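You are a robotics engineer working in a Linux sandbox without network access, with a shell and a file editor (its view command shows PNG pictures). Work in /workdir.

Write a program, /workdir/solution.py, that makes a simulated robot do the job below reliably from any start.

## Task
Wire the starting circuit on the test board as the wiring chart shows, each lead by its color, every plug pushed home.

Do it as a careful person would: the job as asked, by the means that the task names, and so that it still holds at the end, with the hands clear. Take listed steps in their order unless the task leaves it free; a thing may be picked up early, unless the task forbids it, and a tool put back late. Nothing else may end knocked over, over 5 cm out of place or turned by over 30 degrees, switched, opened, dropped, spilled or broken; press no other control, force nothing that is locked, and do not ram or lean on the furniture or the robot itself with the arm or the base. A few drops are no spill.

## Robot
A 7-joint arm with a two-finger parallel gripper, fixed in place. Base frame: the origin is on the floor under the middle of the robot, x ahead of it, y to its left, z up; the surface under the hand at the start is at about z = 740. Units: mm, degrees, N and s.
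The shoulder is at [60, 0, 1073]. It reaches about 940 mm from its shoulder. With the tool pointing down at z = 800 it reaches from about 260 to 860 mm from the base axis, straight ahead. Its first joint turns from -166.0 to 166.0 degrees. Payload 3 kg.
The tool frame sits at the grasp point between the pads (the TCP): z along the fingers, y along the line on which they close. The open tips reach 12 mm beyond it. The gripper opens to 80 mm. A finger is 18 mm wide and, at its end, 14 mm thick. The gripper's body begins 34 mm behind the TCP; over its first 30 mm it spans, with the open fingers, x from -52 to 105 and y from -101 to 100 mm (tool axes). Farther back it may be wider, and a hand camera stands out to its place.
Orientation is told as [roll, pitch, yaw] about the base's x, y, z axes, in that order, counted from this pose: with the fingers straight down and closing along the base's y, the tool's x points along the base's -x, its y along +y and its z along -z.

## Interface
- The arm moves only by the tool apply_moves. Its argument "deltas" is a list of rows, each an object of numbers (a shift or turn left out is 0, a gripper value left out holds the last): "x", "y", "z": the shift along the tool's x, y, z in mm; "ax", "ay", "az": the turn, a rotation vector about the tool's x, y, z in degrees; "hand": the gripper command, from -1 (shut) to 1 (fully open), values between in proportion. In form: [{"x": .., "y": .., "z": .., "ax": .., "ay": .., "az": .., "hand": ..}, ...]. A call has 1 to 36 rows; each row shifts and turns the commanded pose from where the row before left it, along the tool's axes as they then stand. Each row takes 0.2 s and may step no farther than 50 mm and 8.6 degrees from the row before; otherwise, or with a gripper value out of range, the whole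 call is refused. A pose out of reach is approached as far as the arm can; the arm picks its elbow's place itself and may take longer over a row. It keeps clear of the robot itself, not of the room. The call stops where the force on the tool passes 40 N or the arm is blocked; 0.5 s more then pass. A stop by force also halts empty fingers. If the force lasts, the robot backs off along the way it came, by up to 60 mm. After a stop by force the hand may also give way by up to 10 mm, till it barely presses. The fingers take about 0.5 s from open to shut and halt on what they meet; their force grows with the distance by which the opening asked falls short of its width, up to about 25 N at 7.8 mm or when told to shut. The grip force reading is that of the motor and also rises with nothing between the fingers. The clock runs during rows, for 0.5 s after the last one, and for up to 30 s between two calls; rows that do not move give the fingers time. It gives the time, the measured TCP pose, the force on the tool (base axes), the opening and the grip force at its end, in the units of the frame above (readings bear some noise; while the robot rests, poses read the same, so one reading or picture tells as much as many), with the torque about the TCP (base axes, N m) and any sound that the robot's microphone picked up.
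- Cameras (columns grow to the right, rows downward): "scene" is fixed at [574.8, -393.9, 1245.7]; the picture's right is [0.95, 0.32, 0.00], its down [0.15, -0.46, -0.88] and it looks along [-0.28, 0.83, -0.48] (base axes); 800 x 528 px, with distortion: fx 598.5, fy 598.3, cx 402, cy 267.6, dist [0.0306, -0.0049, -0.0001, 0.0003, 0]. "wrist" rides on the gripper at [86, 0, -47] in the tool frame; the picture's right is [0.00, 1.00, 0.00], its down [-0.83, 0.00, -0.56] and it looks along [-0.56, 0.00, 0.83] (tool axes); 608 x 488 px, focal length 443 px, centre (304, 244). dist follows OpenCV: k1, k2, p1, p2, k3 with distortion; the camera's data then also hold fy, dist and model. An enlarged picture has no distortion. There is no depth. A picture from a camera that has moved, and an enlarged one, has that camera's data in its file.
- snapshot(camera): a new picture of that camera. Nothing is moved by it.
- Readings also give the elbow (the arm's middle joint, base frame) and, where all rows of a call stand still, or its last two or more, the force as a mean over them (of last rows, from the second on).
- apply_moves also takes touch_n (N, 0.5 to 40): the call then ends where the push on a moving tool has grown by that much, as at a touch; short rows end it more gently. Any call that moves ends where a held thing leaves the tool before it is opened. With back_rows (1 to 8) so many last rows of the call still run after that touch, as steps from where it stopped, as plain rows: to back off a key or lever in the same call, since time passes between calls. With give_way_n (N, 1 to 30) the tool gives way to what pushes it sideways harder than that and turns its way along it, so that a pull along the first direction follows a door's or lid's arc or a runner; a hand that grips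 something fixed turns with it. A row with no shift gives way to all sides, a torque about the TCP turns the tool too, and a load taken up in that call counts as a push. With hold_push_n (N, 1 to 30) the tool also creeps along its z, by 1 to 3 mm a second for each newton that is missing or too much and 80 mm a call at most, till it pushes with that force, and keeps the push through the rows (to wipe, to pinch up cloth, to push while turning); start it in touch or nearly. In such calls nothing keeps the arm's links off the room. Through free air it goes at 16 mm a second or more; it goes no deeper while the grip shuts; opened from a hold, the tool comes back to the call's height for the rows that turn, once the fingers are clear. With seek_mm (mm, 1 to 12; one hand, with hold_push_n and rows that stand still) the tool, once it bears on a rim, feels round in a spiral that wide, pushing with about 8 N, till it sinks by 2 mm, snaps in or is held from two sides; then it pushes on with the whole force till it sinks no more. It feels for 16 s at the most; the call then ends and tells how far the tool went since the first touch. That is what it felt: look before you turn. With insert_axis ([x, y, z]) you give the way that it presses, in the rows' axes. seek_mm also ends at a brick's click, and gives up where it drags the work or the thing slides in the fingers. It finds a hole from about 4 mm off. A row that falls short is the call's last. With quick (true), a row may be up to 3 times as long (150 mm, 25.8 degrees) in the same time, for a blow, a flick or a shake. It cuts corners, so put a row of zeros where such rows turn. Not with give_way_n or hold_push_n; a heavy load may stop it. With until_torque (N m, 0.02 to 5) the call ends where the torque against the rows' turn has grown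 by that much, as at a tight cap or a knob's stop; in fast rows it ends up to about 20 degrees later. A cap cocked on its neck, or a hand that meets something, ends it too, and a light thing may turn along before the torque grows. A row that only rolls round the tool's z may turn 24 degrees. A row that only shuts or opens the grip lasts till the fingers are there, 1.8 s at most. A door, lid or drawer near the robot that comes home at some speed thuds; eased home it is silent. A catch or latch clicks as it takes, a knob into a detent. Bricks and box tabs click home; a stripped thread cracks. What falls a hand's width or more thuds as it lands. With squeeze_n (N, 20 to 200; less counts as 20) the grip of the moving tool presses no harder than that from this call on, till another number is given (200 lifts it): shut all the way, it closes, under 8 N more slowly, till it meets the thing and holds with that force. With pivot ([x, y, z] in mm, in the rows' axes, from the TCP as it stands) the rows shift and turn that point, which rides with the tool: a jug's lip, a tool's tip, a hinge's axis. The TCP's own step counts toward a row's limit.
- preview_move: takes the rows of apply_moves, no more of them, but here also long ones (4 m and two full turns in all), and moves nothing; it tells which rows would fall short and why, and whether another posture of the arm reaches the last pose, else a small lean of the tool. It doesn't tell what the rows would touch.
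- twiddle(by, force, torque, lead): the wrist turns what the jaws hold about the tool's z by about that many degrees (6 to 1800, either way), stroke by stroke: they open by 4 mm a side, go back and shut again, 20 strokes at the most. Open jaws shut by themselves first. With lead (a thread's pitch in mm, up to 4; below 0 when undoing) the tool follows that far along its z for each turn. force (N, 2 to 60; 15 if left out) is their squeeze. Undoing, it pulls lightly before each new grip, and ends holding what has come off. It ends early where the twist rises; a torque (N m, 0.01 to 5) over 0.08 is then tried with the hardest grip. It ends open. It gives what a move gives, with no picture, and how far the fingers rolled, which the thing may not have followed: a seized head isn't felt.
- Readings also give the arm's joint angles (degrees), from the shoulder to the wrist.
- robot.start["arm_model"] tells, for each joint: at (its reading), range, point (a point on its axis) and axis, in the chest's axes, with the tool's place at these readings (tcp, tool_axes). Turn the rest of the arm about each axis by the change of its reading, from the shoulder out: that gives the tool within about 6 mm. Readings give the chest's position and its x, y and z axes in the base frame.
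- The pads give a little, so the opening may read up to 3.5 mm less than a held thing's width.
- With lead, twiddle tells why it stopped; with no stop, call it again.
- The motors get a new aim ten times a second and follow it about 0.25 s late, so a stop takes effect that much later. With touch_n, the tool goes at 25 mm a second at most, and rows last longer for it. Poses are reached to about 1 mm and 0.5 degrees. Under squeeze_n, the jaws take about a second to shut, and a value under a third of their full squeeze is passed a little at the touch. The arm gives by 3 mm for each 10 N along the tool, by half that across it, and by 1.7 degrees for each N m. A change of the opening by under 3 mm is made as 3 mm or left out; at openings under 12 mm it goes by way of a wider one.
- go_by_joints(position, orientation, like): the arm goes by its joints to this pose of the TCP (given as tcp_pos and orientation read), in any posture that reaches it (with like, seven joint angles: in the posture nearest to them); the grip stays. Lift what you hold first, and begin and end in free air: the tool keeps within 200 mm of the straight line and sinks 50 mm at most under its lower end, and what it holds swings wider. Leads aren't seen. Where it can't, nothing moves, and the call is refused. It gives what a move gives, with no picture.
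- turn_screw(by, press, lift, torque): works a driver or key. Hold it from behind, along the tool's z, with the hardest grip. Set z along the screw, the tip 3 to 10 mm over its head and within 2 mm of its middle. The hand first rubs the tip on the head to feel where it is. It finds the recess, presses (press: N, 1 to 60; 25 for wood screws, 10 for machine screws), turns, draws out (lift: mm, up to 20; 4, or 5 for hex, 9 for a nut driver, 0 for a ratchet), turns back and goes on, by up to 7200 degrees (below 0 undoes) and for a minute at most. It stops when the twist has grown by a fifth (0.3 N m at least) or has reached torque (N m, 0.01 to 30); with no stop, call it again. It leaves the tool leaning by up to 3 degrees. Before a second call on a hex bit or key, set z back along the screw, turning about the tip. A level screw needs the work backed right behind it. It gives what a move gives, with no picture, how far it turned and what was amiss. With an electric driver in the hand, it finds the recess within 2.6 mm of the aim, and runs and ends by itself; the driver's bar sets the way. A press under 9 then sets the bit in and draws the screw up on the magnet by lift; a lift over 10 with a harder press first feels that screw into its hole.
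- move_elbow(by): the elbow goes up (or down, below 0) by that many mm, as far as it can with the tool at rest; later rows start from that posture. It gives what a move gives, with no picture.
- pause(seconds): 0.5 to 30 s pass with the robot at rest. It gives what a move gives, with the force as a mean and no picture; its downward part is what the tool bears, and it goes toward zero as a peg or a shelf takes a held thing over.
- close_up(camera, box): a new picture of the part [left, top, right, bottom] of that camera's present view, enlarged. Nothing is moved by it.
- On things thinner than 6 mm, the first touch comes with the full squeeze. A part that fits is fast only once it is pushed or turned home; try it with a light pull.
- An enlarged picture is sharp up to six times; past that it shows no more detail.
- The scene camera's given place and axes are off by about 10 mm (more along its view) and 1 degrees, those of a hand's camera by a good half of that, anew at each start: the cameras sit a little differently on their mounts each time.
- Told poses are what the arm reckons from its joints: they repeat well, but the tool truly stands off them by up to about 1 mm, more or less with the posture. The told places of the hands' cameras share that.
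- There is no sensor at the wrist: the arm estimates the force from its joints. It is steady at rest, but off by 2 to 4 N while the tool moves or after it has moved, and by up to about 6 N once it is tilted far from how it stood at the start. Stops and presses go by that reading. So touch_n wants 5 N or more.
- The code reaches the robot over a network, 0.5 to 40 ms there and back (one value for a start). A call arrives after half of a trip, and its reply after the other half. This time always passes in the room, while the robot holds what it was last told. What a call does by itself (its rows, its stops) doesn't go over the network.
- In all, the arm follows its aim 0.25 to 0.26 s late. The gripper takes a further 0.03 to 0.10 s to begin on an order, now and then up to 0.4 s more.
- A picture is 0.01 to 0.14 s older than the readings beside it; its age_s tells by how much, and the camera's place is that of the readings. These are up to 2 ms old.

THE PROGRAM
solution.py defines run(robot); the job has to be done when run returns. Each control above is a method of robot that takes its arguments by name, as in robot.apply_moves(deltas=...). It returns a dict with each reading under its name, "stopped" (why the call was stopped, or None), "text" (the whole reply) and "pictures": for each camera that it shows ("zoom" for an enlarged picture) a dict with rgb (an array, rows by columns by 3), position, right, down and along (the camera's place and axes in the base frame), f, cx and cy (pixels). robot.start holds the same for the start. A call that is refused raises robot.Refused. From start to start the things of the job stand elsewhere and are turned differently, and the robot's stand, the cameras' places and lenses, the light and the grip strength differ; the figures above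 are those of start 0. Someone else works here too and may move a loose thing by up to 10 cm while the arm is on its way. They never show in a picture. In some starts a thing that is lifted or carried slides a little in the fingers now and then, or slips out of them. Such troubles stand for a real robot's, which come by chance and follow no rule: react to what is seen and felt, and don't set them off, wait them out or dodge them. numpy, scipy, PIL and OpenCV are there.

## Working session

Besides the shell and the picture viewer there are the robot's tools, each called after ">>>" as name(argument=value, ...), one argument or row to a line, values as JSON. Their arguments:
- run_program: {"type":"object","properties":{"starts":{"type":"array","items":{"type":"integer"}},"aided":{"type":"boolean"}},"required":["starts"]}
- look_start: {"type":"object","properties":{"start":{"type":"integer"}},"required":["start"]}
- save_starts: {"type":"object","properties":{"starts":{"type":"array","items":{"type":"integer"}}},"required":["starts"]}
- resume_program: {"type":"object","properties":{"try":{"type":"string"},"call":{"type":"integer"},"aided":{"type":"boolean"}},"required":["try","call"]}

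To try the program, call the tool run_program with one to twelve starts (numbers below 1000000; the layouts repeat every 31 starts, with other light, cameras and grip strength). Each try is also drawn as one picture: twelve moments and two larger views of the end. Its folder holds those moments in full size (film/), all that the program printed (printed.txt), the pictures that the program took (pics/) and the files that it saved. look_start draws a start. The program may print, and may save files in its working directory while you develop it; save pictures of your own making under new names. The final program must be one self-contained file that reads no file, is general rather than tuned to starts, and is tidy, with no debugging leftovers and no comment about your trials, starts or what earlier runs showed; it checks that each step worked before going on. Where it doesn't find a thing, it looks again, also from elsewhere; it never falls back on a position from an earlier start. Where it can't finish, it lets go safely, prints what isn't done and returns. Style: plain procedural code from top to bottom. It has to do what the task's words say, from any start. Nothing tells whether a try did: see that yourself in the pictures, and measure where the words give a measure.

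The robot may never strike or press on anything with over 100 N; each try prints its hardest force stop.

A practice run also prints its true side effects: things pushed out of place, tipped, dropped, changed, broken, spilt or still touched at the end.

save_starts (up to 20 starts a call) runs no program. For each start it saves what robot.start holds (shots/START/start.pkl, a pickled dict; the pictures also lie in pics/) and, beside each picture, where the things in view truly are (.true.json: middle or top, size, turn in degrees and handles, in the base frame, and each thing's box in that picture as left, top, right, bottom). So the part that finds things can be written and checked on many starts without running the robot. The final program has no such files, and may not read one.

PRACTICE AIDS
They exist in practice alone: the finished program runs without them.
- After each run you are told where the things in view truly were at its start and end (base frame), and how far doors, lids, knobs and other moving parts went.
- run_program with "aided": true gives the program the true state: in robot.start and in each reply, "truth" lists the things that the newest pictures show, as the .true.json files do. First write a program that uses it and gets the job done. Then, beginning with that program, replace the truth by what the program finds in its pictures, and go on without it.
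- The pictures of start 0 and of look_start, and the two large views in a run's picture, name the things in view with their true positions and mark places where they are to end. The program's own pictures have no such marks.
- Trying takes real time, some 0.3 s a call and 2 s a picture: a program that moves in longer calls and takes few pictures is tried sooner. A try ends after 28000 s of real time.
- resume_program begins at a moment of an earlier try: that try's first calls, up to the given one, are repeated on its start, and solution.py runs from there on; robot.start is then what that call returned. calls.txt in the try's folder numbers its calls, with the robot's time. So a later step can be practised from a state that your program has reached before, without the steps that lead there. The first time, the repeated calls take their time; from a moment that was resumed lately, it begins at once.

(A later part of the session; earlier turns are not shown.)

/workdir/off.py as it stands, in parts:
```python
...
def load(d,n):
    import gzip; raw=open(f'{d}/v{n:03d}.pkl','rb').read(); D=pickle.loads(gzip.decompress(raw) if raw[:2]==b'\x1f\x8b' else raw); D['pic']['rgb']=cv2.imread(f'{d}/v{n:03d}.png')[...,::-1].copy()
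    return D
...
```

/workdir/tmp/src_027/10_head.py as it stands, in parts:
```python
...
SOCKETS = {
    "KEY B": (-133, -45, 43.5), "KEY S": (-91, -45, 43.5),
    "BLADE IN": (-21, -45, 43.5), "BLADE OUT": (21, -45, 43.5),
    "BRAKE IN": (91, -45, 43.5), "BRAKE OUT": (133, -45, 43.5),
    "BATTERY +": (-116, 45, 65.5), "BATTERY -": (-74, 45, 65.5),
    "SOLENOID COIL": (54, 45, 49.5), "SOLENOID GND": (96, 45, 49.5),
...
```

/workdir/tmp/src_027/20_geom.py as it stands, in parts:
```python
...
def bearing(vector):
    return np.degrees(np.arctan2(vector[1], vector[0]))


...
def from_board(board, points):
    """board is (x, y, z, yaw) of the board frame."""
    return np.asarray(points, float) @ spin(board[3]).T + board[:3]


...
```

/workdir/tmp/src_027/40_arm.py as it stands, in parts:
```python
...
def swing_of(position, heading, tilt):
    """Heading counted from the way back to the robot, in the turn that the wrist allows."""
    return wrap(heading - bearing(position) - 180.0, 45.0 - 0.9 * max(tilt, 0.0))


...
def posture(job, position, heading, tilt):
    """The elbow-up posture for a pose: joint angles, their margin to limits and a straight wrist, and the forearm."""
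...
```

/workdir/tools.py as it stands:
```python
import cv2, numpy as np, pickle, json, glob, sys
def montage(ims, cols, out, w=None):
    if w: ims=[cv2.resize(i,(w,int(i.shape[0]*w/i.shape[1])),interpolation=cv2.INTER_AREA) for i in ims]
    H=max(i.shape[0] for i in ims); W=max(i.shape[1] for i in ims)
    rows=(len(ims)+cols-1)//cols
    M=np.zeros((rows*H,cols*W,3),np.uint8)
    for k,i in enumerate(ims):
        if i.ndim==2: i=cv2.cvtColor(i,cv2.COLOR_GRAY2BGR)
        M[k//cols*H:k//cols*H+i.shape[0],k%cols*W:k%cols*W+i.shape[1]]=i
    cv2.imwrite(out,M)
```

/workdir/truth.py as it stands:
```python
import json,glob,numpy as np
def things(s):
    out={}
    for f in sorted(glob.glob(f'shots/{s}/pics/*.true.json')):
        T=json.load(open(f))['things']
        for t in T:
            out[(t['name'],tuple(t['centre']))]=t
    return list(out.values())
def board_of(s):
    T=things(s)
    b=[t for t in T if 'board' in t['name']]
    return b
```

```bash
cd /workdir && cat src/50_plugs.py; cat res.py ed.py mkres.py lg.sh t_head.py off.py
```

```text
# ---------------------------------------------------------------- seeing the plugs

MAP_CELL = 3.0
MAP = level_grid(np.zeros(3), 720, MAP_CELL)[100:-100]
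STATIONS = [(-330, -60, 0), (330, -60, 0), (0, -120, 0), (-330, 140, 0), (330, 140, 0), (0, 100, 0), (-540, -60, 0), (540, -60, 0)]


def colour_maps(view):
    """For each lead colour and for bare wood, how much each pixel looks like it."""
    logs = log_colours(view)
    tones = np.stack([logs.mean(2), logs[..., 0] - logs[..., 1], logs[..., 1] - logs[..., 2]], -1)
    warmth = tones[..., 1] + tones[..., 2]
    wood = np.median(tones[np.abs(warmth - np.percentile(warmth, 80)) < 0.12], axis=0)
    light, rg, gb = (tones - wood).transpose(2, 0, 1)
    maps = {"red": ramp(rg - gb, 0.25, 0.6), "green": ramp(-rg, 0.28, 0.5),
            "yellow": ramp(gb - rg + 0.4 * np.minimum(light, 0.1), 0.17, 0.42) * ramp(rg, -0.45, -0.25)}
    neutral = ramp(-gb - rg, 0.2, 0.42) * (1 - maps["green"]) * (1 - maps["red"])
    thin = cv2.morphologyEx(logs.max(2), cv2.MORPH_BLACKHAT, np.ones((11, 11)))
    dark = ramp(thin, 0.6, 1.0) * ramp(light, -0.5, -0.8) * (1 - maps["green"]) * (1 - maps["red"])
    maps["black"], maps["white"] = np.maximum(neutral * ramp(light, 0.05, -0.15), dark), neutral * ramp(light, 0.05, 0.25)
    maps["wood"] = 1 - np.maximum.reduce([neutral, dark, maps["red"], maps["green"], maps["yellow"]])
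    return {name: image.astype(np.float32) for name, image in maps.items()}


def plug_pattern():
    """Points (along, across) on and round a plug's outline, and weights that add up to 1 on a plug."""
    along, across = (g.ravel() for g in np.meshgrid(np.arange(-30, 19.1, 1.5), np.arange(-10.5, 10.6, 1.5)))
    half = np.interp(along, [-23, -13.1, -13], [2.2, 4, 6])
    depth = np.minimum(half - np.abs(across), BODY / 2 - along)
    weights = np.clip(depth / 2.5, -1, 1) * (depth > -4.6) * ((along < BODY / 2) | (np.abs(across) > 2.5))
    weights = np.where(weights > 0, weights / weights[weights > 0].sum(), weights / -weights[weights < 0].sum())
    return along[weights != 0], across[weights != 0], weights[weights != 0]


PATTERN = plug_pattern()


def axis_of(plug):
    """A plug is (x, y, z, heading, rise): the middle of its body and the way its pin points."""
    heading, rise = np.radians(plug[..., 3]), np.radians(plug[..., 4])
    return np.stack([np.cos(heading) * np.cos(rise), np.sin(heading) * np.cos(rise), np.sin(rise)], -1)


def plug_scores(view, image, plugs):
    along, across, weights = PATTERN
    axes = axis_of(plugs)
    sides = np.cross(axes, plugs[:, :3] - view["eye"])
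    sides /= np.linalg.norm(sides, axis=1, keepdims=True)
    points = plugs[:, None, :3] + along[:, None] * axes[:, None] + across[:, None] * sides[:, None]
    return sample(image, project(view, points)) @ weights


def climb(scores, start, steps, rounds=30):
    """Pattern search for the top of a function that scores many points at once."""
    moves = np.stack(np.meshgrid(*[[0, -step, step] if step else [0] for step in steps]), -1).reshape(-1, len(steps))
    best, size = np.array(start, float), 1.0
    for _ in range(rounds):
        values = scores(best + size * moves)
        best = best + size * moves[values.argmax()]
        size *= 0.5 if values.argmax() == 0 else 1.0
        if size < 0.05:
            break
    return float(values.max()), best


def bench_maps(job, view):
    """The colour maps, and under "open" the pixels hidden neither by the board, the chart nor the fingers."""
    shown = np.ones(view["rgb"].shape[:2], np.float32)
    corners = np.array([(x, y, z) for x in (-1, 1) for y in (-1, 1) for z in (-1, 1)])
    solids = [board_solid(job["board"], box) for box in [PLATE] + DARK_BLOCKS + GREY_BLOCKS + FITTINGS]
    clouds = [middle + (corners * (half + 1)) @ axes.T for middle, axes, half in solids + [chart_solid(job["chart"])]]
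    position, axes = view["tool"]
    clouds += np.split(finger_points(view["opening"]) @ axes.T + position, 2)
    for cloud in clouds:
        cloud = cloud[(cloud - view["eye"]) @ view["axes"][:, 2] > 20]
        if len(cloud) > 2:
            cv2.fillConvexPoly(shown, cv2.convexHull(np.rint(project(view, cloud)).astype(np.int32)), 0.0)
    return dict(colour_maps(view), open=shown)


def round_plug(plug, along, across):
    """Level grid of points at the plug's height, by their distances along and across it."""
    along, across = np.meshgrid(along, across)
    return plug[:3] + along[..., None] * toward(plug[3]) + across[..., None] * toward(plug[3] + 90)


def find_plugs(job, view, maps, colour, middle, half):
    """The plugs of a colour, two at most, that lie on the bench within half of middle."""
    grid = level_grid(np.append(middle[:2], job["board"][2] + 6), half, 1.5)
    solid = cv2.GaussianBlur(sample(maps[colour], project(view, grid)), (0, 0), 2.6) * sample(maps["open"], project(view, grid))
    solid *= cv2.blur(sample(maps["wood"], project(view, grid)), (25, 25)) > 0.2
    peaks = (solid > 0.62) & (solid == cv2.dilate(solid, np.ones((9, 9))))
    turns = np.array([[*(slide * toward(heading)), heading, 0] for heading in range(0, 360, 12) for slide in (-6, -3, 0, 3, 6)])
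    fits, kept = [], []
    for point in grid[peaks][np.argsort(-solid[peaks])[:60]]:
        starts = np.append(point, [0, 0]) + turns
        start = starts[plug_scores(view, maps[colour], starts).argmax()]
        score, plug = climb(lambda plugs: plug_scores(view, maps[colour], plugs), start, [1.5, 1.5, 0, 5, 0])
        beside_pin = project(view, round_plug(plug, np.arange(17, 27), [-3.5, 3.5]))
        fits.append((score - 0.6 * sample(maps[colour], beside_pin).mean(), plug))
    for score, plug in sorted(fits, key=lambda fit: -fit[0]):
        body, flanks = (project(view, round_plug(plug, np.arange(-20, 21, 2), across)) for across in ([0], [-12, 12]))
        if (score > 0.7 and sample(maps["open"], body).mean() > 0.75 and sample(maps["wood"], flanks).mean() > 0.3
                and all(np.linalg.norm(plug[:3] - other[:3]) > 11 for other in kept)):
            kept.append(plug)
            dbg("   plug", colour, score, to_board(job["board"], plug[:3]), wrap(plug[3] - job["board"][3]))  # DBG
    return kept[:2]


def in_the_way(view, maps, colour, plug):
    """The area of cables across the plug and where the finger tips go down beside it, in square mm; those near by count a little."""
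    points = round_plug(plug, np.arange(-22, 30), np.arange(-27, 28))
    along, across = np.meshgrid(np.arange(-22, 30), np.abs(np.arange(-27, 28)))
    others = np.maximum.reduce([maps[name] for name in CHART if name != colour and {name, colour} != {"black", "white"}])
    own, others = (sample(image * maps["open"], project(view, points)) > 0.6 for image in (maps[colour], others))
    cables = own & (across > 10) | others & (across > 6)
    crossing = others & (across < 4) & (np.abs(along) < BODY / 2)
    return (cables & (along > -13) & (along < 7)).sum() + crossing.sum() + 0.04 * cables.sum()


def chart_bench(job, view, maps):
    """Enters what a view shows into the map of the bench and into the lists of loose plugs."""
    pixels = project(view, from_board(job["board"], MAP))
    shown = sample(maps["open"], pixels) > 0.99
    for name in job["map"]:
        job["map"][name] = np.where(shown, sample(maps[name], pixels) > 0.5, job["map"][name])
    job["top"] |= job["map"]["wood"]
    middle = view["eye"] + view["axes"][:, 2] * (job["board"][2] - view["eye"][2]) / view["axes"][2, 2]
    found = {colour: find_plugs(job, view, maps, colour, middle, 360) for colour in CHART}
    for colour, plugs in found.items():
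        unseen = [old for old in job["loose"][colour] if all(np.linalg.norm(old[:3] - new[:3]) > 11 for new in plugs)
                  and sample(maps["open"], project(view, round_plug(old, [-25, 0, 25], [-12, 12]))).min() < 0.5]
        job["loose"][colour] = (plugs + unseen)[:2]
    return found


def survey(job, colour, count):
    """Looks over the bench until it has seen count plugs of the colour; gives each with what is in its way."""
    hint = np.mean([plug[:3] for plug in job["loose"][colour]] or [job["board"][:3]], axis=0)
    stations = from_board(job["board"], STATIONS)
    seen = []
    for index in np.argsort(np.linalg.norm(stations - hint, axis=1) + 300 * (np.arange(len(stations)) >= 2)):
        view = look_down(job, stations[index], 450)
        if view is None:
            continue
        maps = bench_maps(job, view)
        seen += [(plug, in_the_way(view, maps, colour, plug)) for plug in chart_bench(job, view, maps)[colour]
                 if all(np.linalg.norm(plug[:3] - other[:3]) > 11 for other, _ in seen)]
        if len(seen) >= count:
            break
    return seen



def plug_outline():
    """Rows (along, across, outward along, outward across, on the body's side, on its end) round a plug."""
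    rows = [(t, 2, 0, 1, 0, 0) for t in np.arange(16, 25, 0.7)]
    rows += [(BODY / 2 + PIN - 2 + 2 * np.cos(a), 2 * np.sin(a), np.cos(a), np.sin(a), 0, 0) for a in (0.2, 0.6, 1.0)]
    rows += [(t, np.interp(t, [-23, -13], [2.75, 4.25]), 0, 1, 0, 0) for t in np.arange(-22.4, -15, 0.6)]
    rows += [(t, 0, 0, 1, 1, 0) for t in np.arange(-9, 10, 1.5)]
    rows += [(BODY / 2, y, 1, 0, 0, 1) for y in (2.8, 3.3, 3.8, 4.3)]
    return np.vstack([rows, np.array(rows) * [1, -1, 1, -1, -1, 1]]).T


def fit_plug(views, plug):
    """A plug's pose, with its height and rise, from its outline in two close views: (score, plug)."""
    along, across, out_along, out_across, on_side, on_end = plug_outline()
    images = [cv2.GaussianBlur(-np.diff(log_colours(view), axis=2), (0, 0), 0.7) for view in views]

    def scores(plugs):
        axes, total = axis_of(plugs), 0.0
        for view, image in zip(views, images):
            rays = plugs[:, :3] - view["eye"]
            sides = np.cross(axes, rays)
            slant = np.abs((axes * rays).sum(1)) / np.linalg.norm(sides, axis=1)
            sides /= np.linalg.norm(sides, axis=1, keepdims=True)
            half = 1.5 + 4.5 * (np.abs(sides[:, 2]) + np.sqrt(1 - sides[:, 2] ** 2))
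            inner, outer = (sample(image, project(view, plugs[:, None, :3]
                                                  + (along + gap * out_along + 4.5 * np.outer(slant, on_end))[..., None] * axes[:, None]
                                                  + (across + gap * out_across + np.outer(half, on_side))[..., None] * sides[:, None]))
                            for gap in (-0.6, 0.6))
            steps = np.where(along > 14, np.maximum((inner - outer) @ [0.3, 1.0], 0), np.linalg.norm(inner - outer, axis=2))
            total = total + np.sqrt(steps).mean(1)
        return total / len(views)

    sight = (views[-1]["eye"] - plug[:3]) / (views[-1]["eye"][2] - plug[2])
    starts = np.array([[*(plug[:3] + lift * sight + slide * toward(plug[3])), plug[3] + turn, rise] for lift in range(-2, 15, 2)
                       for slide in (-2, -1, 0, 1, 2) for turn in (-2, 0, 2) for rise in range(-30, 21, 5)])
    return max((climb(scores, start, [0.4, 0.4, 1, 1, 2.5]) for start in starts[np.argsort(-scores(starts))[:3]]), key=lambda fit: fit[0])


def fit_cable(job, views, colour, stretch):
    """A level stretch of cable, given like a plug, from two close views: (score, stretch)."""
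    images = [cv2.GaussianBlur(bench_maps(job, view)[colour], (0, 0), 1.5) for view in views]

    def scores(stretches):
        axes = axis_of(stretches)[:, None]
        line = stretches[:, None, :3] + np.arange(-12, 13, 2.0)[:, None] * axes
        return np.min([sum(weight * sample(image, project(view, line + across * np.cross(axes, UP))).mean(1)
                           for across, weight in ((-1, 0.5), (1, 0.5), (-5, -0.5), (5, -0.5))) for view, image in zip(views, images)], axis=0)

    starts = np.array([[*(stretch[:3] + across * toward(stretch[3] + 90) + lift * UP), stretch[3] + turn, 0]
                       for across in np.arange(-12, 12.1, 1) for lift in range(-4, 21, 3) for turn in range(-24, 25, 6)])
    return climb(scores, starts[scores(starts).argmax()], [0.5, 0.5, 1.5, 3, 0])
# res.py RUN : one line per start from the log
import glob,sys,re,collections
for d in sorted(glob.glob(f'runs/{sys.argv[1]}_start*'),key=lambda d:int(d.split('start')[1])):
    L=open(d+'/log.txt').read(); out=[]; seen=''
    for l in L.split('\n'):
        if l.startswith('== wire'): out.append(' '+l.split()[2][0].upper()+('0' if "] [] t" in l else ''))
        elif l.startswith('probe'): out.append('!' if 'snap' in l else '.' if float(re.findall(r'-?\d+\.\d+',l)[2])>9 else 'j')
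        elif l.startswith('shift'): out.append('N' if 'None' in l else 's')
        elif l.startswith('aside'): out.append('A' if 'None' not in l else '[noplace]')
        elif l.startswith('LIFT') and 'from above' not in seen: out.append('{'+l[5:].replace('SOLENOID ','')+'}')
        elif l.startswith('CHART'): out.append('[CHART]')
        elif l.startswith('from above'): seen='from above'
        elif l.startswith('hooked'): out.append('[hook]')
        elif l.startswith('snag'): out.append('[snag]')
        elif l.startswith('check'): out.append(' C')
        elif l.startswith('pressed'): out.append('('+l[8:].strip().replace('SOLENOID ','').rsplit(' ',1)[0]+')')
        elif l.startswith('unplug'): out.append('U')
        elif l.startswith('cable'): out.append('c')
        elif l.startswith('take: not'): out.append('?')
        elif l.startswith('take: miss'): out.append('m')
        elif l.startswith('hold') and float(l.split()[1])<=0.7: out.append('h')
        elif l.startswith('   mv'):
            if ' pop' in l: out.append('[pop]')
            if 'thud' in l: out.append('[thud]')
            m=re.search(r'(stopped|fell|left).*',l)
            if m: out.append('['+('F' if 'force' in m[0] else 'lost' if 'leav' in m[0] or 'left' in m[0] or 'held' in m[0] else m[0][:40])+']')
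    print(d.split('start')[1].rjust(3),''.join(out),open(d+'/printed.txt').read().strip()[-80:].replace('All five leads are wired and every plug is home.','OK'))
def sub(f,a,b,n=1):
    s=open(f).read(); assert s.count(a)>=1,(f,a); open(f,'w').write(s.replace(a,b) if n==0 else s.replace(a,b,n))
def between(f,a,b,new):
    s=open(f).read(); i=s.index(a); j=s.index(b,i) if b else len(s); open(f,'w').write(s[:i]+new+s[j:])
# mkres.py RUNDIR PIC 'code' : solution.py that restores the job as at that picture and runs code
from off import *
d,n,code=sys.argv[1],int(sys.argv[2]),sys.argv[3]
j=load(d,n)['job']
import base64,zlib
s=''.join(open(f).read() for f in sorted(glob.glob('src/*.py')))
j['limits']=np.array(j['limits'])
first=load(d,1); r=first['reading']; p,a=tool_pose(dict(reading=r)); j['eye'],j['gaze']=a.T@(first['pic']['position']-p),a.T@first['pic']['along']
def plain(x):
    if isinstance(x,np.ndarray): return ('nd',x.tolist(),str(x.dtype))
    if isinstance(x,dict): return {k:plain(v) for k,v in x.items()}
    if isinstance(x,list): return [plain(v) for v in x]
    return float(x) if isinstance(x,np.floating) else x
blob=base64.b64encode(zlib.compress(pickle.dumps(plain(j),2))).decode()
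s+=f'''
def run(robot):
    import base64,zlib
    def back(x):
        if isinstance(x,tuple) and x and x[0]=='nd': return np.array(x[1],x[2])
        if isinstance(x,dict): return {{k:back(v) for k,v in x.items()}}
        if isinstance(x,list): return [back(v) for v in x]
        return x
    job=dict(robot=robot,reading=robot.start,heard="",popped=False,failed=[],missed=[],tried=[],lane=None)
    job.update(back(pickle.loads(zlib.decompress(base64.b64decode("{blob}")))))
    robot.start.setdefault("pictures",{{}}).update(robot.snapshot(camera="scene")["pictures"])
'''+''.join('    '+l+'\n' for l in code.split('\n'))
open('solution.py','w').write(s)
#!/bin/bash
# lg.sh START : condensed log of the latest run of that start
d=$(ls -d runs/*_start$1 | tail -1)
grep -v -e '   pic' -e '   plug' -e '   scene' -e '^rings' $d/log.txt | grep -v -E '   mv .*\] *(snap)? *$' | cut -c1-${2:-170}
from off import *
for s in sys.argv[1:]:
    d=sorted(glob.glob(f'runs/*_start{s}'))[-1]; job=load(d,14)['job']; seated=[]
    print('start',s,np.round(job['board']),'bearing',round(bearing(job['board'])))
    for name in ['BRAKE IN','KEY S','SOLENOID COIL','BLADE OUT','BRAKE OUT','BLADE IN','KEY B','BATTERY +','SOLENOID GND','BATTERY -']:
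        v=heading_values(job,name,seated); seated.append(name)
        print(' ',name[-9:].ljust(9),' '.join('%d:%d'%(round(h-job['board'][3]),x) for h,x in v.items()))
from tools import *
from truth import *
import time
for f in sorted(glob.glob('src/*.py')):
    if 'dbg' not in f: exec(open(f).read())
import os
def dbg(*a): os.environ.get("V") and print(*[np.round(x, 2).tolist() if isinstance(x, (np.ndarray, float, np.floating)) else x for x in a])
def load(d,n):
    import gzip; raw=open(f'{d}/v{n:03d}.pkl','rb').read(); D=pickle.loads(gzip.decompress(raw) if raw[:2]==b'\x1f\x8b' else raw); D['pic']['rgb']=cv2.imread(f'{d}/v{n:03d}.png')[...,::-1].copy()
    return D
def count(d): return len(glob.glob(d+'/v*.pkl'))
def view_of(D):
    r=D['reading']; return make_view(dict(D['pic'],tool=tool_pose(dict(reading=r)),opening=r['grip_width']),D['job']['mount'])
```

```bash
cd /workdir && cat > t_sw.py <<'E'
from off import *
for s in (19,18,20,6):
    d=sorted(glob.glob(f'runs/027_start{s}'))[-1]; job=load(d,14)['job']
    print('start',s,np.round(job['board']),'bearing',round(bearing(job['board'])), job['limits'][6])
    for name in ('KEY S','KEY B'):
      for z,tilt in ((70,-41),(110,-41),(185,-10),(300,0),(440,0)):
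        p=from_board(job['board'],[*SOCKETS[name][:2],z]); row=[]
        for sw in range(170,245,10):
            j,m,_=posture(job,p,bearing(p)+180+sw,tilt); row.append('%d:%d/%d'%(sw,j[6],m))
        print(' ',name,z,tilt,' '.join(row), 'head110 sw',round(swing_of(p,job['board'][3]+110,-41)))
E
python3 t_sw.py; python3 t_head.py 18 19 20 21 6 15
```

```text
start 19 [403. 318. 739. -45.] bearing 38 [-209.  119.]
  KEY S 70 -41 170:-173/35 180:-177/31 190:-181/27 200:-185/23 210:-190/18 220:-193/15 230:-197/11 240:-200/8 head110 sw 196
  KEY S 110 -41 170:-172/36 180:-177/31 190:-181/27 200:-186/22 210:-190/18 220:-195/13 230:-199/9 240:-203/5 head110 sw 196
  KEY S 185 -10 170:-165/30 180:-174/31 190:-183/25 200:-192/16 210:-202/6 220:-211/-2 230:-221/-12 240:129/-10 head110 sw 196
  KEY S 300 0 170:-163/30 180:-173/30 190:-183/25 200:-193/15 210:-203/5 220:-213/-4 230:-223/-14 240:126/-7 head110 sw 196
  KEY S 440 0 170:-163/45 180:-173/35 190:-183/25 200:-193/15 210:-203/5 220:-213/-4 230:-223/-14 240:126/-7 head110 sw 196
  KEY B 70 -41 170:-172/36 180:-177/31 190:-181/27 200:-185/23 210:-190/18 220:-194/14 230:-197/11 240:-201/7 head110 sw 191
  KEY B 110 -41 170:-172/36 180:-176/32 190:-181/27 200:-186/22 210:-191/17 220:-195/13 230:-199/9 240:-203/5 head110 sw 191
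  KEY B 185 -10 170:-164/32 180:-174/32 190:-183/25 200:-192/16 210:-202/6 220:-211/-2 230:-220/-11 240:129/-10 head110 sw 191
  KEY B 300 0 170:-163/32 180:-173/32 190:-183/25 200:-193/15 210:-203/5 220:-213/-4 230:-223/-14 240:126/-7 head110 sw 191
  KEY B 440 0 170:-163/45 180:-173/35 190:-183/25 200:-193/15 210:-203/5 220:-213/-4 230:-223/-14 240:126/-7 head110 sw 191
start 18 [439. 284. 740. -45.] bearing 33 [-209.  119.]
  KEY S 70 -41 170:-173/35 180:-177/31 190:-181/27 200:-186/22 210:-190/18 220:-194/14 230:-197/11 240:-200/8 head110 sw 202
  KEY S 110 -41 170:-172/36 180:-177/31 190:-182/26 200:-186/22 210:-191/17 220:-195/13 230:-199/9 240:-203/5 head110 sw 202
  KEY S 185 -10 170:-165/30 180:-174/30 190:-184/24 200:-193/15 210:-202/6 220:-212/-3 230:-221/-12 240:129/-10 head110 sw 202
  KEY S 300 0 170:-164/30 180:-174/30 190:-184/24 200:-194/14 210:-204/4 220:-214/-5 230:-224/-15 240:125/-6 head110 sw 202
  KEY S 440 0 170:-164/44 180:-174/34 190:-184/24 200:-194/14 210:-204/4 220:-214/-5 230:-224/-15 240:125/-6 head110 sw 202
  KEY B 70 -41 170:-173/35 180:-177/31 190:-181/27 200:-186/22 210:-190/18 220:-194/14 230:-197/11 240:-200/8 head110 sw 197
  KEY B 110 -41 170:-172/36 180:-177/31 190:-181/27 200:-186/22 210:-191/17 220:-195/13 230:-199/9 240:-203/5 head110 sw 197
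  KEY B 185 -10 170:-165/30 180:-174/31 190:-183/25 200:-193/15 210:-202/6 220:-211/-2 230:-221/-12 240:129/-10 head110 sw 197
  KEY B 300 0 170:-164/30 180:-174/30 190:-184/24 200:-194/14 210:-204/4 220:-214/-5 230:-224/-15 240:125/-6 head110 sw 197
  KEY B 440 0 170:-164/44 180:-174/34 190:-184/24 200:-194/14 210:-204/4 220:-214/-5 230:-224/-15 240:125/-6 head110 sw 197
start 20 [333. 461. 739. -45.] bearing 54 [-209.  119.]
  KEY S 70 -41 170:-171/37 180:-176/32 190:-182/26 200:-187/21 210:-192/16 220:-197/11 230:-202/6 240:-206/2 head110 sw 181
  KEY S 110 -41 170:-170/38 180:-176/32 190:-182/26 200:-188/20 210:-193/15 220:-198/10 230:-203/5 240:-207/1 head110 sw 181
  KEY S 185 -10 170:-164/44 180:-174/34 190:-183/25 200:-193/15 210:-202/6 220:-212/-3 230:-221/-12 240:128/-9 head110 sw 181
  KEY S 300 0 170:-164/44 180:-174/34 190:-184/24 200:-194/14 210:-204/4 220:-214/-5 230:-224/-15 240:125/-6 head110 sw 181
  KEY S 440 0 170:-164/44 180:-174/34 190:-184/24 200:-194/14 210:-204/4 220:-214/-5 230:-224/-15 240:125/-6 head110 sw 181
  KEY B 70 -41 170:-171/37 180:-176/32 190:-182/26 200:-187/21 210:-193/15 220:-198/10 230:-203/5 240:-207/1 head110 sw 177
  KEY B 110 -41 170:-170/38 180:-176/32 190:-182/26 200:-188/20 210:-194/14 220:-199/9 230:-204/4 240:-209/0 head110 sw 177
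  KEY B 185 -10 170:-164/44 180:-174/34 190:-183/25 200:-193/15 210:-202/6 220:-212/-3 230:-221/-12 240:128/-9 head110 sw 177
  KEY B 300 0 170:-164/44 180:-174/34 190:-184/24 200:-194/14 210:-204/4 220:-214/-5 230:-224/-15 240:125/-6 head110 sw 177
  KEY B 440 0 170:-164/44 180:-174/34 190:-184/24 200:-194/14 210:-204/4 220:-214/-5 230:-224/-15 240:125/-6 head110 sw 177
start 6 [461.  40. 740. -90.] bearing 5 [-209.  119.]
  KEY S 70 -41 170:-175/33 180:-178/30 190:-182/26 200:-186/22 210:-189/19 220:-193/15 230:-196/12 240:-198/10 head110 sw 183
  KEY S 110 -41 170:-174/34 180:-178/30 190:-183/25 200:-187/21 210:-191/17 220:-194/14 230:-198/10 240:-201/7 head110 sw 183
  KEY S 185 -10 170:-168/21 180:-177/22 190:-186/21 200:-195/13 210:-205/3 220:-214/-5 230:-223/-14 240:126/-7 head110 sw 183
  KEY S 300 0 170:-167/22 180:-177/22 190:-187/21 200:-197/11 210:-207/1 220:-217/-8 230:132/-13 240:122/-3 head110 sw 183
  KEY S 440 0 170:-167/39 180:-177/31 190:-187/21 200:-197/11 210:-207/1 220:-217/-8 230:132/-13 240:122/-3 head110 sw 183
  KEY B 70 -41 170:-174/34 180:-178/30 190:-182/26 200:-186/22 210:-190/18 220:-193/15 230:-196/12 240:-199/9 head110 sw 177
  KEY B 110 -41 170:-174/34 180:-178/30 190:-182/26 200:-187/21 210:-191/17 220:-195/13 230:-199/9 240:-202/6 head110 sw 177
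  KEY B 185 -10 170:-167/24 180:-176/25 190:-186/22 200:-195/13 210:-204/4 220:-214/-5 230:-223/-14 240:127/-8 head110 sw 177
  KEY B 300 0 170:-166/25 180:-176/25 190:-186/22 200:-196/12 210:-206/2 220:-216/-7 230:133/-14 240:123/-4 head110 sw 177
  KEY B 440 0 170:-166/41 180:-176/32 190:-186/22 200:-196/12 210:-206/2 220:-216/-7 230:133/-14 240:123/-4 head110 sw 177
start 18 [439. 284. 740. -45.] bearing 33
  BRAKE IN  -70:15 -65:15 -60:15 -55:15 -50:15 -45:15 -40:15 -35:15 -30:15 -25:15 -20:15 -15:15 -10:15 -5:15 0:15 5:15 10:15 15:15 20:15 25:15 30:15 35:15 40:8 45:3 50:3 130:-2 135:-5
  KEY S     -70:13 -65:15 -60:15 -55:15 -50:15 -45:15 -40:15 -35:12 -30:4 -25:3 -20:3 20:1 40:6 45:12 50:12 55:5 130:7 135:10 140:7 145:4 150:1 155:-1 160:-3 165:-6
  NOID COIL -70:2 -65:2 -60:2 -55:2 -50:2 -45:2 -40:2 -35:2 -30:2 -25:5 -20:10 -15:6 -10:2 0:5 5:10 10:11 15:11 20:15 25:15 30:15 35:15 40:15 45:15 50:15 55:15 60:15 65:15 70:15 75:13 80:10 85:8 90:6 95:6 100:7 105:6 110:6 115:6 120:2 125:-1
  BLADE OUT -70:8 -65:5 -60:2 -35:1 -30:3 -25:5 -20:6 20:1 95:10 100:12 105:7 110:1
  BRAKE OUT -70:15 -65:15 -60:15 -55:15 -50:15 -45:15 -40:15 -35:15 -30:15 -25:15 -20:15 -15:15 -10:15 -5:15 0:15 5:15 10:15 15:15 20:15 25:15 30:15 35:15 40:15 45:15 50:15 55:11 60:6 75:1 80:4 85:4 90:3
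  BLADE IN  -70:1 -25:1 70:1 75:7 80:12 85:15 90:11 95:1
  KEY B     25:1 105:4 110:12 115:12 120:12 125:12 130:12 135:12 140:10 145:7 150:4 155:1 160:-1 165:-4 170:-6
  BATTERY + -70:-8 -65:2 -60:13 -55:2 -30:6 -25:9 -20:15 -15:15 -10:15 -5:15 0:15 5:15 10:15 15:15 20:15 25:15 30:15 35:15 40:15 45:15 50:15 55:15 60:10 65:4 135:4 140:1 145:-2
  ENOID GND -70:2 -65:1 -60:2 -55:2 -50:9 -45:6 -40:4 -30:2 -25:7 -20:10 -15:6 -10:2 0:5 5:10 10:15 15:15 20:15 25:15 30:15 35:15 40:15 45:15 50:15 55:15 60:15 65:15 70:15 75:15 80:15 85:14 90:13 95:13 100:13 105:10 110:6 115:2
  BATTERY - -70:2 -65:1 -30:6 -25:15 -20:13 -15:10 15:10 20:12 25:15 30:15 35:15 40:15 45:15 50:15 55:15 60:15 65:11 70:6 75:2
start 19 [403. 318. 739. -45.] bearing 38
  BRAKE IN  -70:15 -65:15 -60:15 -55:15 -50:15 -45:15 -40:15 -35:15 -30:15 -25:15 -20:15 -15:15 -10:15 -5:15 0:15 5:15 10:15 15:15 20:15 25:15 30:15 35:15 40:8 45:3 50:3 130:2 135:0 140:-3 145:-6
  KEY S     -65:9 -60:15 -55:15 -50:15 -45:15 -40:15 -35:12 -30:4 -25:3 -20:3 20:1 40:6 45:12 50:12 55:5 130:7 135:12 140:11 145:8 150:5 155:2 160:0 165:-3 170:-5
  NOID COIL -70:2 -65:2 -60:2 -55:2 -50:2 -45:2 -40:2 -35:2 -30:2 -25:5 -20:10 -15:6 -10:2 0:5 5:10 10:11 15:11 20:15 25:15 30:15 35:15 40:15 45:15 50:15 55:15 60:15 65:15 70:15 75:15 80:14 85:13 90:12 95:13 100:12 105:13 110:14 115:11 120:7 125:3 130:0
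  BLADE OUT -70:8 -65:5 -60:2 -35:1 -30:3 -25:5 -20:6 20:1 95:10 100:12 105:7 110:1 160:-7
  BRAKE OUT -70:15 -65:15 -60:15 -55:15 -50:15 -45:15 -40:15 -35:15 -30:15 -25:15 -20:15 -15:15 -10:15 -5:15 0:15 5:15 10:15 15:15 20:15 25:15 30:15 35:15 40:15 45:15 50:15 55:11 60:6 75:1 80:4 85:4 90:3
  BLADE IN  -70:1 -25:1 70:1 75:7 80:12 85:15 90:11 95:1 160:-4
  KEY B     25:1 105:4 110:12 115:12 120:12 125:12 130:12 135:12 140:12 145:11 150:7 155:4 160:1 165:-1 170:-3
  BATTERY + -70:-19 -65:-9 -60:1 -55:2 -30:6 -25:9 -20:15 -15:15 -10:15 -5:15 0:15 5:15 10:15 15:15 20:15 25:15 30:15 35:15 40:15 45:15 50:15 55:15 60:15 65:15 70:15 75:13 80:11 85:10 90:10 95:10 100:10 105:10 110:12 115:14 120:15 125:15 130:13 135:9 140:5 145:1 150:-2
  ENOID GND -70:2 -65:1 -60:2 -55:2 -50:9 -45:6 -40:4 -30:2 -25:7 -20:10 -15:6 -10:2 0:5 5:10 10:15 15:15 20:15 25:15 30:15 35:15 40:15 45:15 50:15 55:15 60:15 65:15 70:15 75:15 80:15 85:15 90:15 95:15 100:15 105:15 110:11 115:7
  BATTERY - -70:-9 -65:0 -30:6 -25:15 -20:13 -15:10 15:10 20:12 25:15 30:15 35:15 40:15 45:15 50:15 55:15 60:15 65:15 70:15 75:15 80:14 85:13 90:13 95:13 100:13 105:13 110:15 115:12
start 20 [333. 461. 739. -45.] bearing 54
  BRAKE IN  -70:6 -65:14 -60:15 -55:15 -50:15 -45:15 -40:15 -35:15 -30:15 -25:15 -20:15 -15:15 -10:15 -5:15 0:15 5:15 10:15 15:15 20:15 25:15 30:15 35:15 40:8 45:3 50:3 130:6 135:8 140:5 145:2 150:-1 155:-4
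  KEY S     -55:-8 -50:-1 -45:7 -40:15 -35:12 -30:4 -25:3 -20:3 20:1 40:6 45:12 50:12 55:5 130:7 135:12 140:12 145:12 150:9 155:5 160:2 165:-1
  NOID COIL -70:-19 -65:-6 -60:2 -55:2 -50:2 -45:2 -40:2 -35:2 -30:2 -25:5 -20:10 -15:6 -10:2 0:5 5:10 10:11 15:11 20:15 25:15 30:15 35:15 40:15 45:15 50:15 55:15 60:15 65:15 70:15 75:15 80:15 85:15 90:15 95:15 100:15 105:15 110:15 115:15 120:15 125:13 130:9 135:4 140:0
  BLADE OUT -65:1 -60:2 -35:1 -30:3 -25:5 -20:6 20:1 95:10 100:12 105:7 110:1 160:-3
  BRAKE OUT -70:14 -65:15 -60:15 -55:15 -50:15 -45:15 -40:15 -35:15 -30:15 -25:15 -20:15 -15:15 -10:15 -5:15 0:15 5:15 10:15 15:15 20:15 25:15 30:15 35:15 40:15 45:15 50:15 55:11 60:6 75:1 80:4 85:4 90:3
  BLADE IN  -25:1 70:1 75:7 80:12 85:15 90:11 95:1 160:-1
  KEY B     -70:-13 25:1 105:4 110:12 115:12 120:12 125:12 130:12 135:12 140:12 145:12 150:11 155:7 160:3 165:0
  BATTERY + -30:6 -25:9 -20:15 -15:15 -10:15 -5:15 0:15 5:15 10:15 15:15 20:15 25:15 30:15 35:15 40:15 45:15 50:15 55:15 60:15 65:15 70:15 75:15 80:15 85:15 90:15 95:15 100:15 105:15 110:15 115:15 120:15 125:15 130:15 135:15 140:10 145:5 150:0
  ENOID GND -70:-7 -65:1 -60:2 -55:2 -50:9 -45:6 -40:4 -30:2 -25:7 -20:10 -15:6 -10:2 0:5 5:10 10:15 15:15 20:15 25:15 30:15 35:15 40:15 45:15 50:15 55:15 60:15 65:15 70:15 75:15 80:15 85:15 90:15 95:15 100:15 105:15 110:15 115:12
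  BATTERY - -30:6 -25:15 -20:13 -15:10 15:10 20:12 25:15 30:15 35:15 40:15 45:15 50:15 55:15 60:15 65:15 70:15 75:15 80:15 85:15 90:15 95:15 100:15 105:15 110:15 115:12
start 21 [403. 319. 740. -45.] bearing 38
  BRAKE IN  -70:15 -65:15 -60:15 -55:15 -50:15 -45:15 -40:15 -35:15 -30:15 -25:15 -20:15 -15:15 -10:15 -5:15 0:15 5:15 10:15 15:15 20:15 25:15 30:15 35:15 40:8 45:3 50:3 130:2 135:0 140:-3 145:-6
  KEY S     -65:9 -60:15 -55:15 -50:15 -45:15 -40:15 -35:12 -30:4 -25:3 -20:3 20:1 40:6 45:12 50:12 55:5 130:7 135:12 140:11 145:8 150:5 155:2 160:0 165:-3 170:-5
  NOID COIL -70:2 -65:2 -60:2 -55:2 -50:2 -45:2 -40:2 -35:2 -30:2 -25:5 -20:10 -15:6 -10:2 0:5 5:10 10:11 15:11 20:15 25:15 30:15 35:15 40:15 45:15 50:15 55:15 60:15 65:15 70:15 75:15 80:15 85:15 90:15 95:15 100:15 105:15 110:15 115:11 120:7 125:3 130:0
  BLADE OUT -70:8 -65:5 -60:2 -35:1 -30:3 -25:5 -20:6 20:1 95:10 100:12 105:7 110:1 160:-7
  BRAKE OUT -70:15 -65:15 -60:15 -55:15 -50:15 -45:15 -40:15 -35:15 -30:15 -25:15 -20:15 -15:15 -10:15 -5:15 0:15 5:15 10:15 15:15 20:15 25:15 30:15 35:15 40:15 45:15 50:15 55:11 60:6 75:1 80:4 85:4 90:3
  BLADE IN  -70:1 -25:1 70:1 75:7 80:12 85:15 90:11 95:1 160:-5
  KEY B     25:1 105:4 110:12 115:12 120:12 125:12 130:12 135:12 140:12 145:10 150:7 155:4 160:1 165:-1 170:-3
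  BATTERY + -70:-20 -65:-10 -60:0 -55:2 -30:6 -25:9 -20:15 -15:15 -10:15 -5:15 0:15 5:15 10:15 15:15 20:15 25:15 30:15 35:15 40:15 45:15 50:15 55:15 60:15 65:15 70:15 75:15 80:15 85:15 90:15 95:15 100:15 105:15 110:15 115:15 120:15 125:15 130:13 135:9 140:5 145:1 150:-2
  ENOID GND -70:2 -65:1 -60:2 -55:2 -50:9 -45:6 -40:4 -30:2 -25:7 -20:10 -15:6 -10:2 0:5 5:10 10:15 15:15 20:15 25:15 30:15 35:15 40:15 45:15 50:15 55:15 60:15 65:15 70:15 75:15 80:15 85:15 90:15 95:15 100:15 105:15 110:11 115:7
  BATTERY - -70:-10 -65:0 -30:6 -25:15 -20:13 -15:10 15:10 20:12 25:15 30:15 35:15 40:15 45:15 50:15 55:15 60:15 65:15 70:15 75:15 80:15 85:15 90:15 95:15 100:15 105:15 110:15 115:12
start 6 [461.  40. 740. -90.] bearing 5
  BRAKE IN  -70:8 -65:8 -60:8 -55:8 -50:8 -45:10 -40:11 -35:13 -30:15 -25:15 -20:15 -15:15 -10:15 -5:15 0:15 5:15 10:15 15:15 20:15 25:15 30:15 35:15 40:8 45:3 50:3 130:6 135:7 140:5 145:2 150:0 155:-1 160:-3
  KEY S     -55:6 -50:15 -45:14 -40:13 -35:12 -30:4 -25:3 -20:3 20:1 40:6 45:12 50:12 55:5 130:7 135:12 140:12 145:12 150:12 155:11 160:8 165:5 170:3
  NOID COIL -70:2 -65:2 -60:2 -55:2 -50:2 -45:2 -40:2 -35:2 -30:2 -25:5 -20:10 -15:6 -10:2 0:5 5:10 10:11 15:11 20:15 25:15 30:15 35:15 40:15 45:15 50:15 55:15 60:11 65:7 70:4 75:2 80:1 85:1 90:1 95:1 100:2 105:3 110:6 115:10 120:14 125:12 130:8 135:5 140:2 145:0 150:-3
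  BLADE OUT -70:8 -65:5 -60:2 -35:1 -30:3 -25:5 -20:6 20:1 95:10 100:12 105:7 110:1 160:1
  BRAKE OUT -70:10 -65:10 -60:10 -55:11 -50:12 -45:14 -40:15 -35:15 -30:15 -25:15 -20:15 -15:15 -10:15 -5:15 0:15 5:15 10:15 15:15 20:15 25:15 30:15 35:15 40:15 45:15 50:15 55:11 60:6 75:1 80:4 85:4 90:3 155:-5
  BLADE IN  -25:1 70:1 75:7 80:12 85:15 90:11 95:1 160:1
  KEY B     25:1 105:4 110:12 115:12 120:12 125:12 130:12 135:12 140:12 145:12 150:12 155:12 160:10 165:7 170:5
  BATTERY + -60:-7 -55:0 -30:6 -25:9 -20:15 -15:15 -10:15 -5:15 0:15 5:15 10:15 15:15 20:15 25:15 30:15 35:15 40:15 45:15 50:15 55:15 60:15 65:15 70:15 75:15 80:14 85:15 90:15 95:14 100:15 105:15 110:15 115:15 120:15 125:15 130:15 135:15 140:14 145:10 150:7 155:3 160:0 165:-3
  ENOID GND -70:2 -65:1 -60:2 -55:2 -50:9 -45:6 -40:4 -30:2 -25:7 -20:10 -15:6 -10:2 0:5 5:10 10:15 15:15 20:15 25:15 30:15 35:15 40:15 45:15 50:15 55:14 60:9 65:5 70:3 75:1 105:2 110:5 115:8
  BATTERY - -65:-5 -30:6 -25:15 -20:13 -15:10 15:10 20:12 25:15 30:15 35:15 40:15 45:15 50:15 55:15 60:15 65:15 70:15 75:14 80:13 85:13 90:13 95:13 100:14 105:15 110:15 115:12 155:0
start 15 [461.  90. 742. -90.] bearing 11
  BRAKE IN  -70:9 -65:8 -60:7 -55:7 -50:7 -45:7 -40:8 -35:9 -30:11 -25:13 -20:15 -15:15 -10:15 -5:15 0:15 5:15 10:15 15:15 20:15 25:15 30:15 35:15 40:8 45:3 50:3 130:6 135:12 140:9 145:6 150:4 155:1 160:0
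  KEY S     -50:2 -45:14 -40:15 -35:12 -30:4 -25:3 -20:3 20:1 40:6 45:12 50:12 55:5 130:7 135:12 140:12 145:12 150:12 155:12 160:10 165:8 170:5
  NOID COIL -70:2 -65:2 -60:2 -55:2 -50:2 -45:2 -40:2 -35:2 -30:2 -25:5 -20:10 -15:6 -10:2 0:5 5:10 10:11 15:11 20:15 25:15 30:15 35:15 40:15 45:15 50:15 55:15 60:15 65:15 70:15 75:15 80:15 85:15 90:15 95:15 100:15 105:15 110:15 115:15 120:15 125:15 130:13 135:9 140:6 145:3 150:0 155:-2
  BLADE OUT -65:3 -60:2 -35:1 -30:3 -25:5 -20:6 20:1 95:10 100:12 105:7 110:1 160:1
  BRAKE OUT -70:8 -65:8 -60:7 -55:7 -50:8 -45:9 -40:10 -35:12 -30:14 -25:15 -20:15 -15:15 -10:15 -5:15 0:15 5:15 10:15 15:15 20:15 25:15 30:15 35:15 40:15 45:15 50:15 55:11 60:6 75:1 80:4 85:4 90:3 155:-1
  BLADE IN  -25:1 70:1 75:7 80:12 85:15 90:11 95:1 160:1
  KEY B     -70:1 25:1 105:4 110:12 115:12 120:12 125:12 130:12 135:12 140:12 145:12 150:12 155:12 160:12 165:9 170:6
  BATTERY + -55:-12 -30:6 -25:9 -20:15 -15:15 -10:15 -5:15 0:15 5:15 10:15 15:15 20:15 25:15 30:15 35:15 40:15 45:15 50:15 55:15 60:15 65:15 70:15 75:15 80:15 85:15 90:15 95:15 100:15 105:15 110:15 115:15 120:15 125:15 130:15 135:15 140:15 145:14 150:10 155:6 160:2 165:0
  ENOID GND -70:2 -65:1 -60:2 -55:2 -50:9 -45:6 -40:4 -30:2 -25:7 -20:10 -15:6 -10:2 0:5 5:10 10:15 15:15 20:15 25:15 30:15 35:15 40:15 45:15 50:15 55:15 60:15 65:15 70:15 75:15 80:15 85:15 90:15 95:15 100:15 105:15 110:15 115:12
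  BATTERY - -30:6 -25:15 -20:13 -15:10 15:10 20:12 25:15 30:15 35:15 40:15 45:15 50:15 55:15 60:15 65:15 70:15 75:15 80:15 85:15 90:15 95:15 100:15 105:15 110:15 115:12 155:1
```

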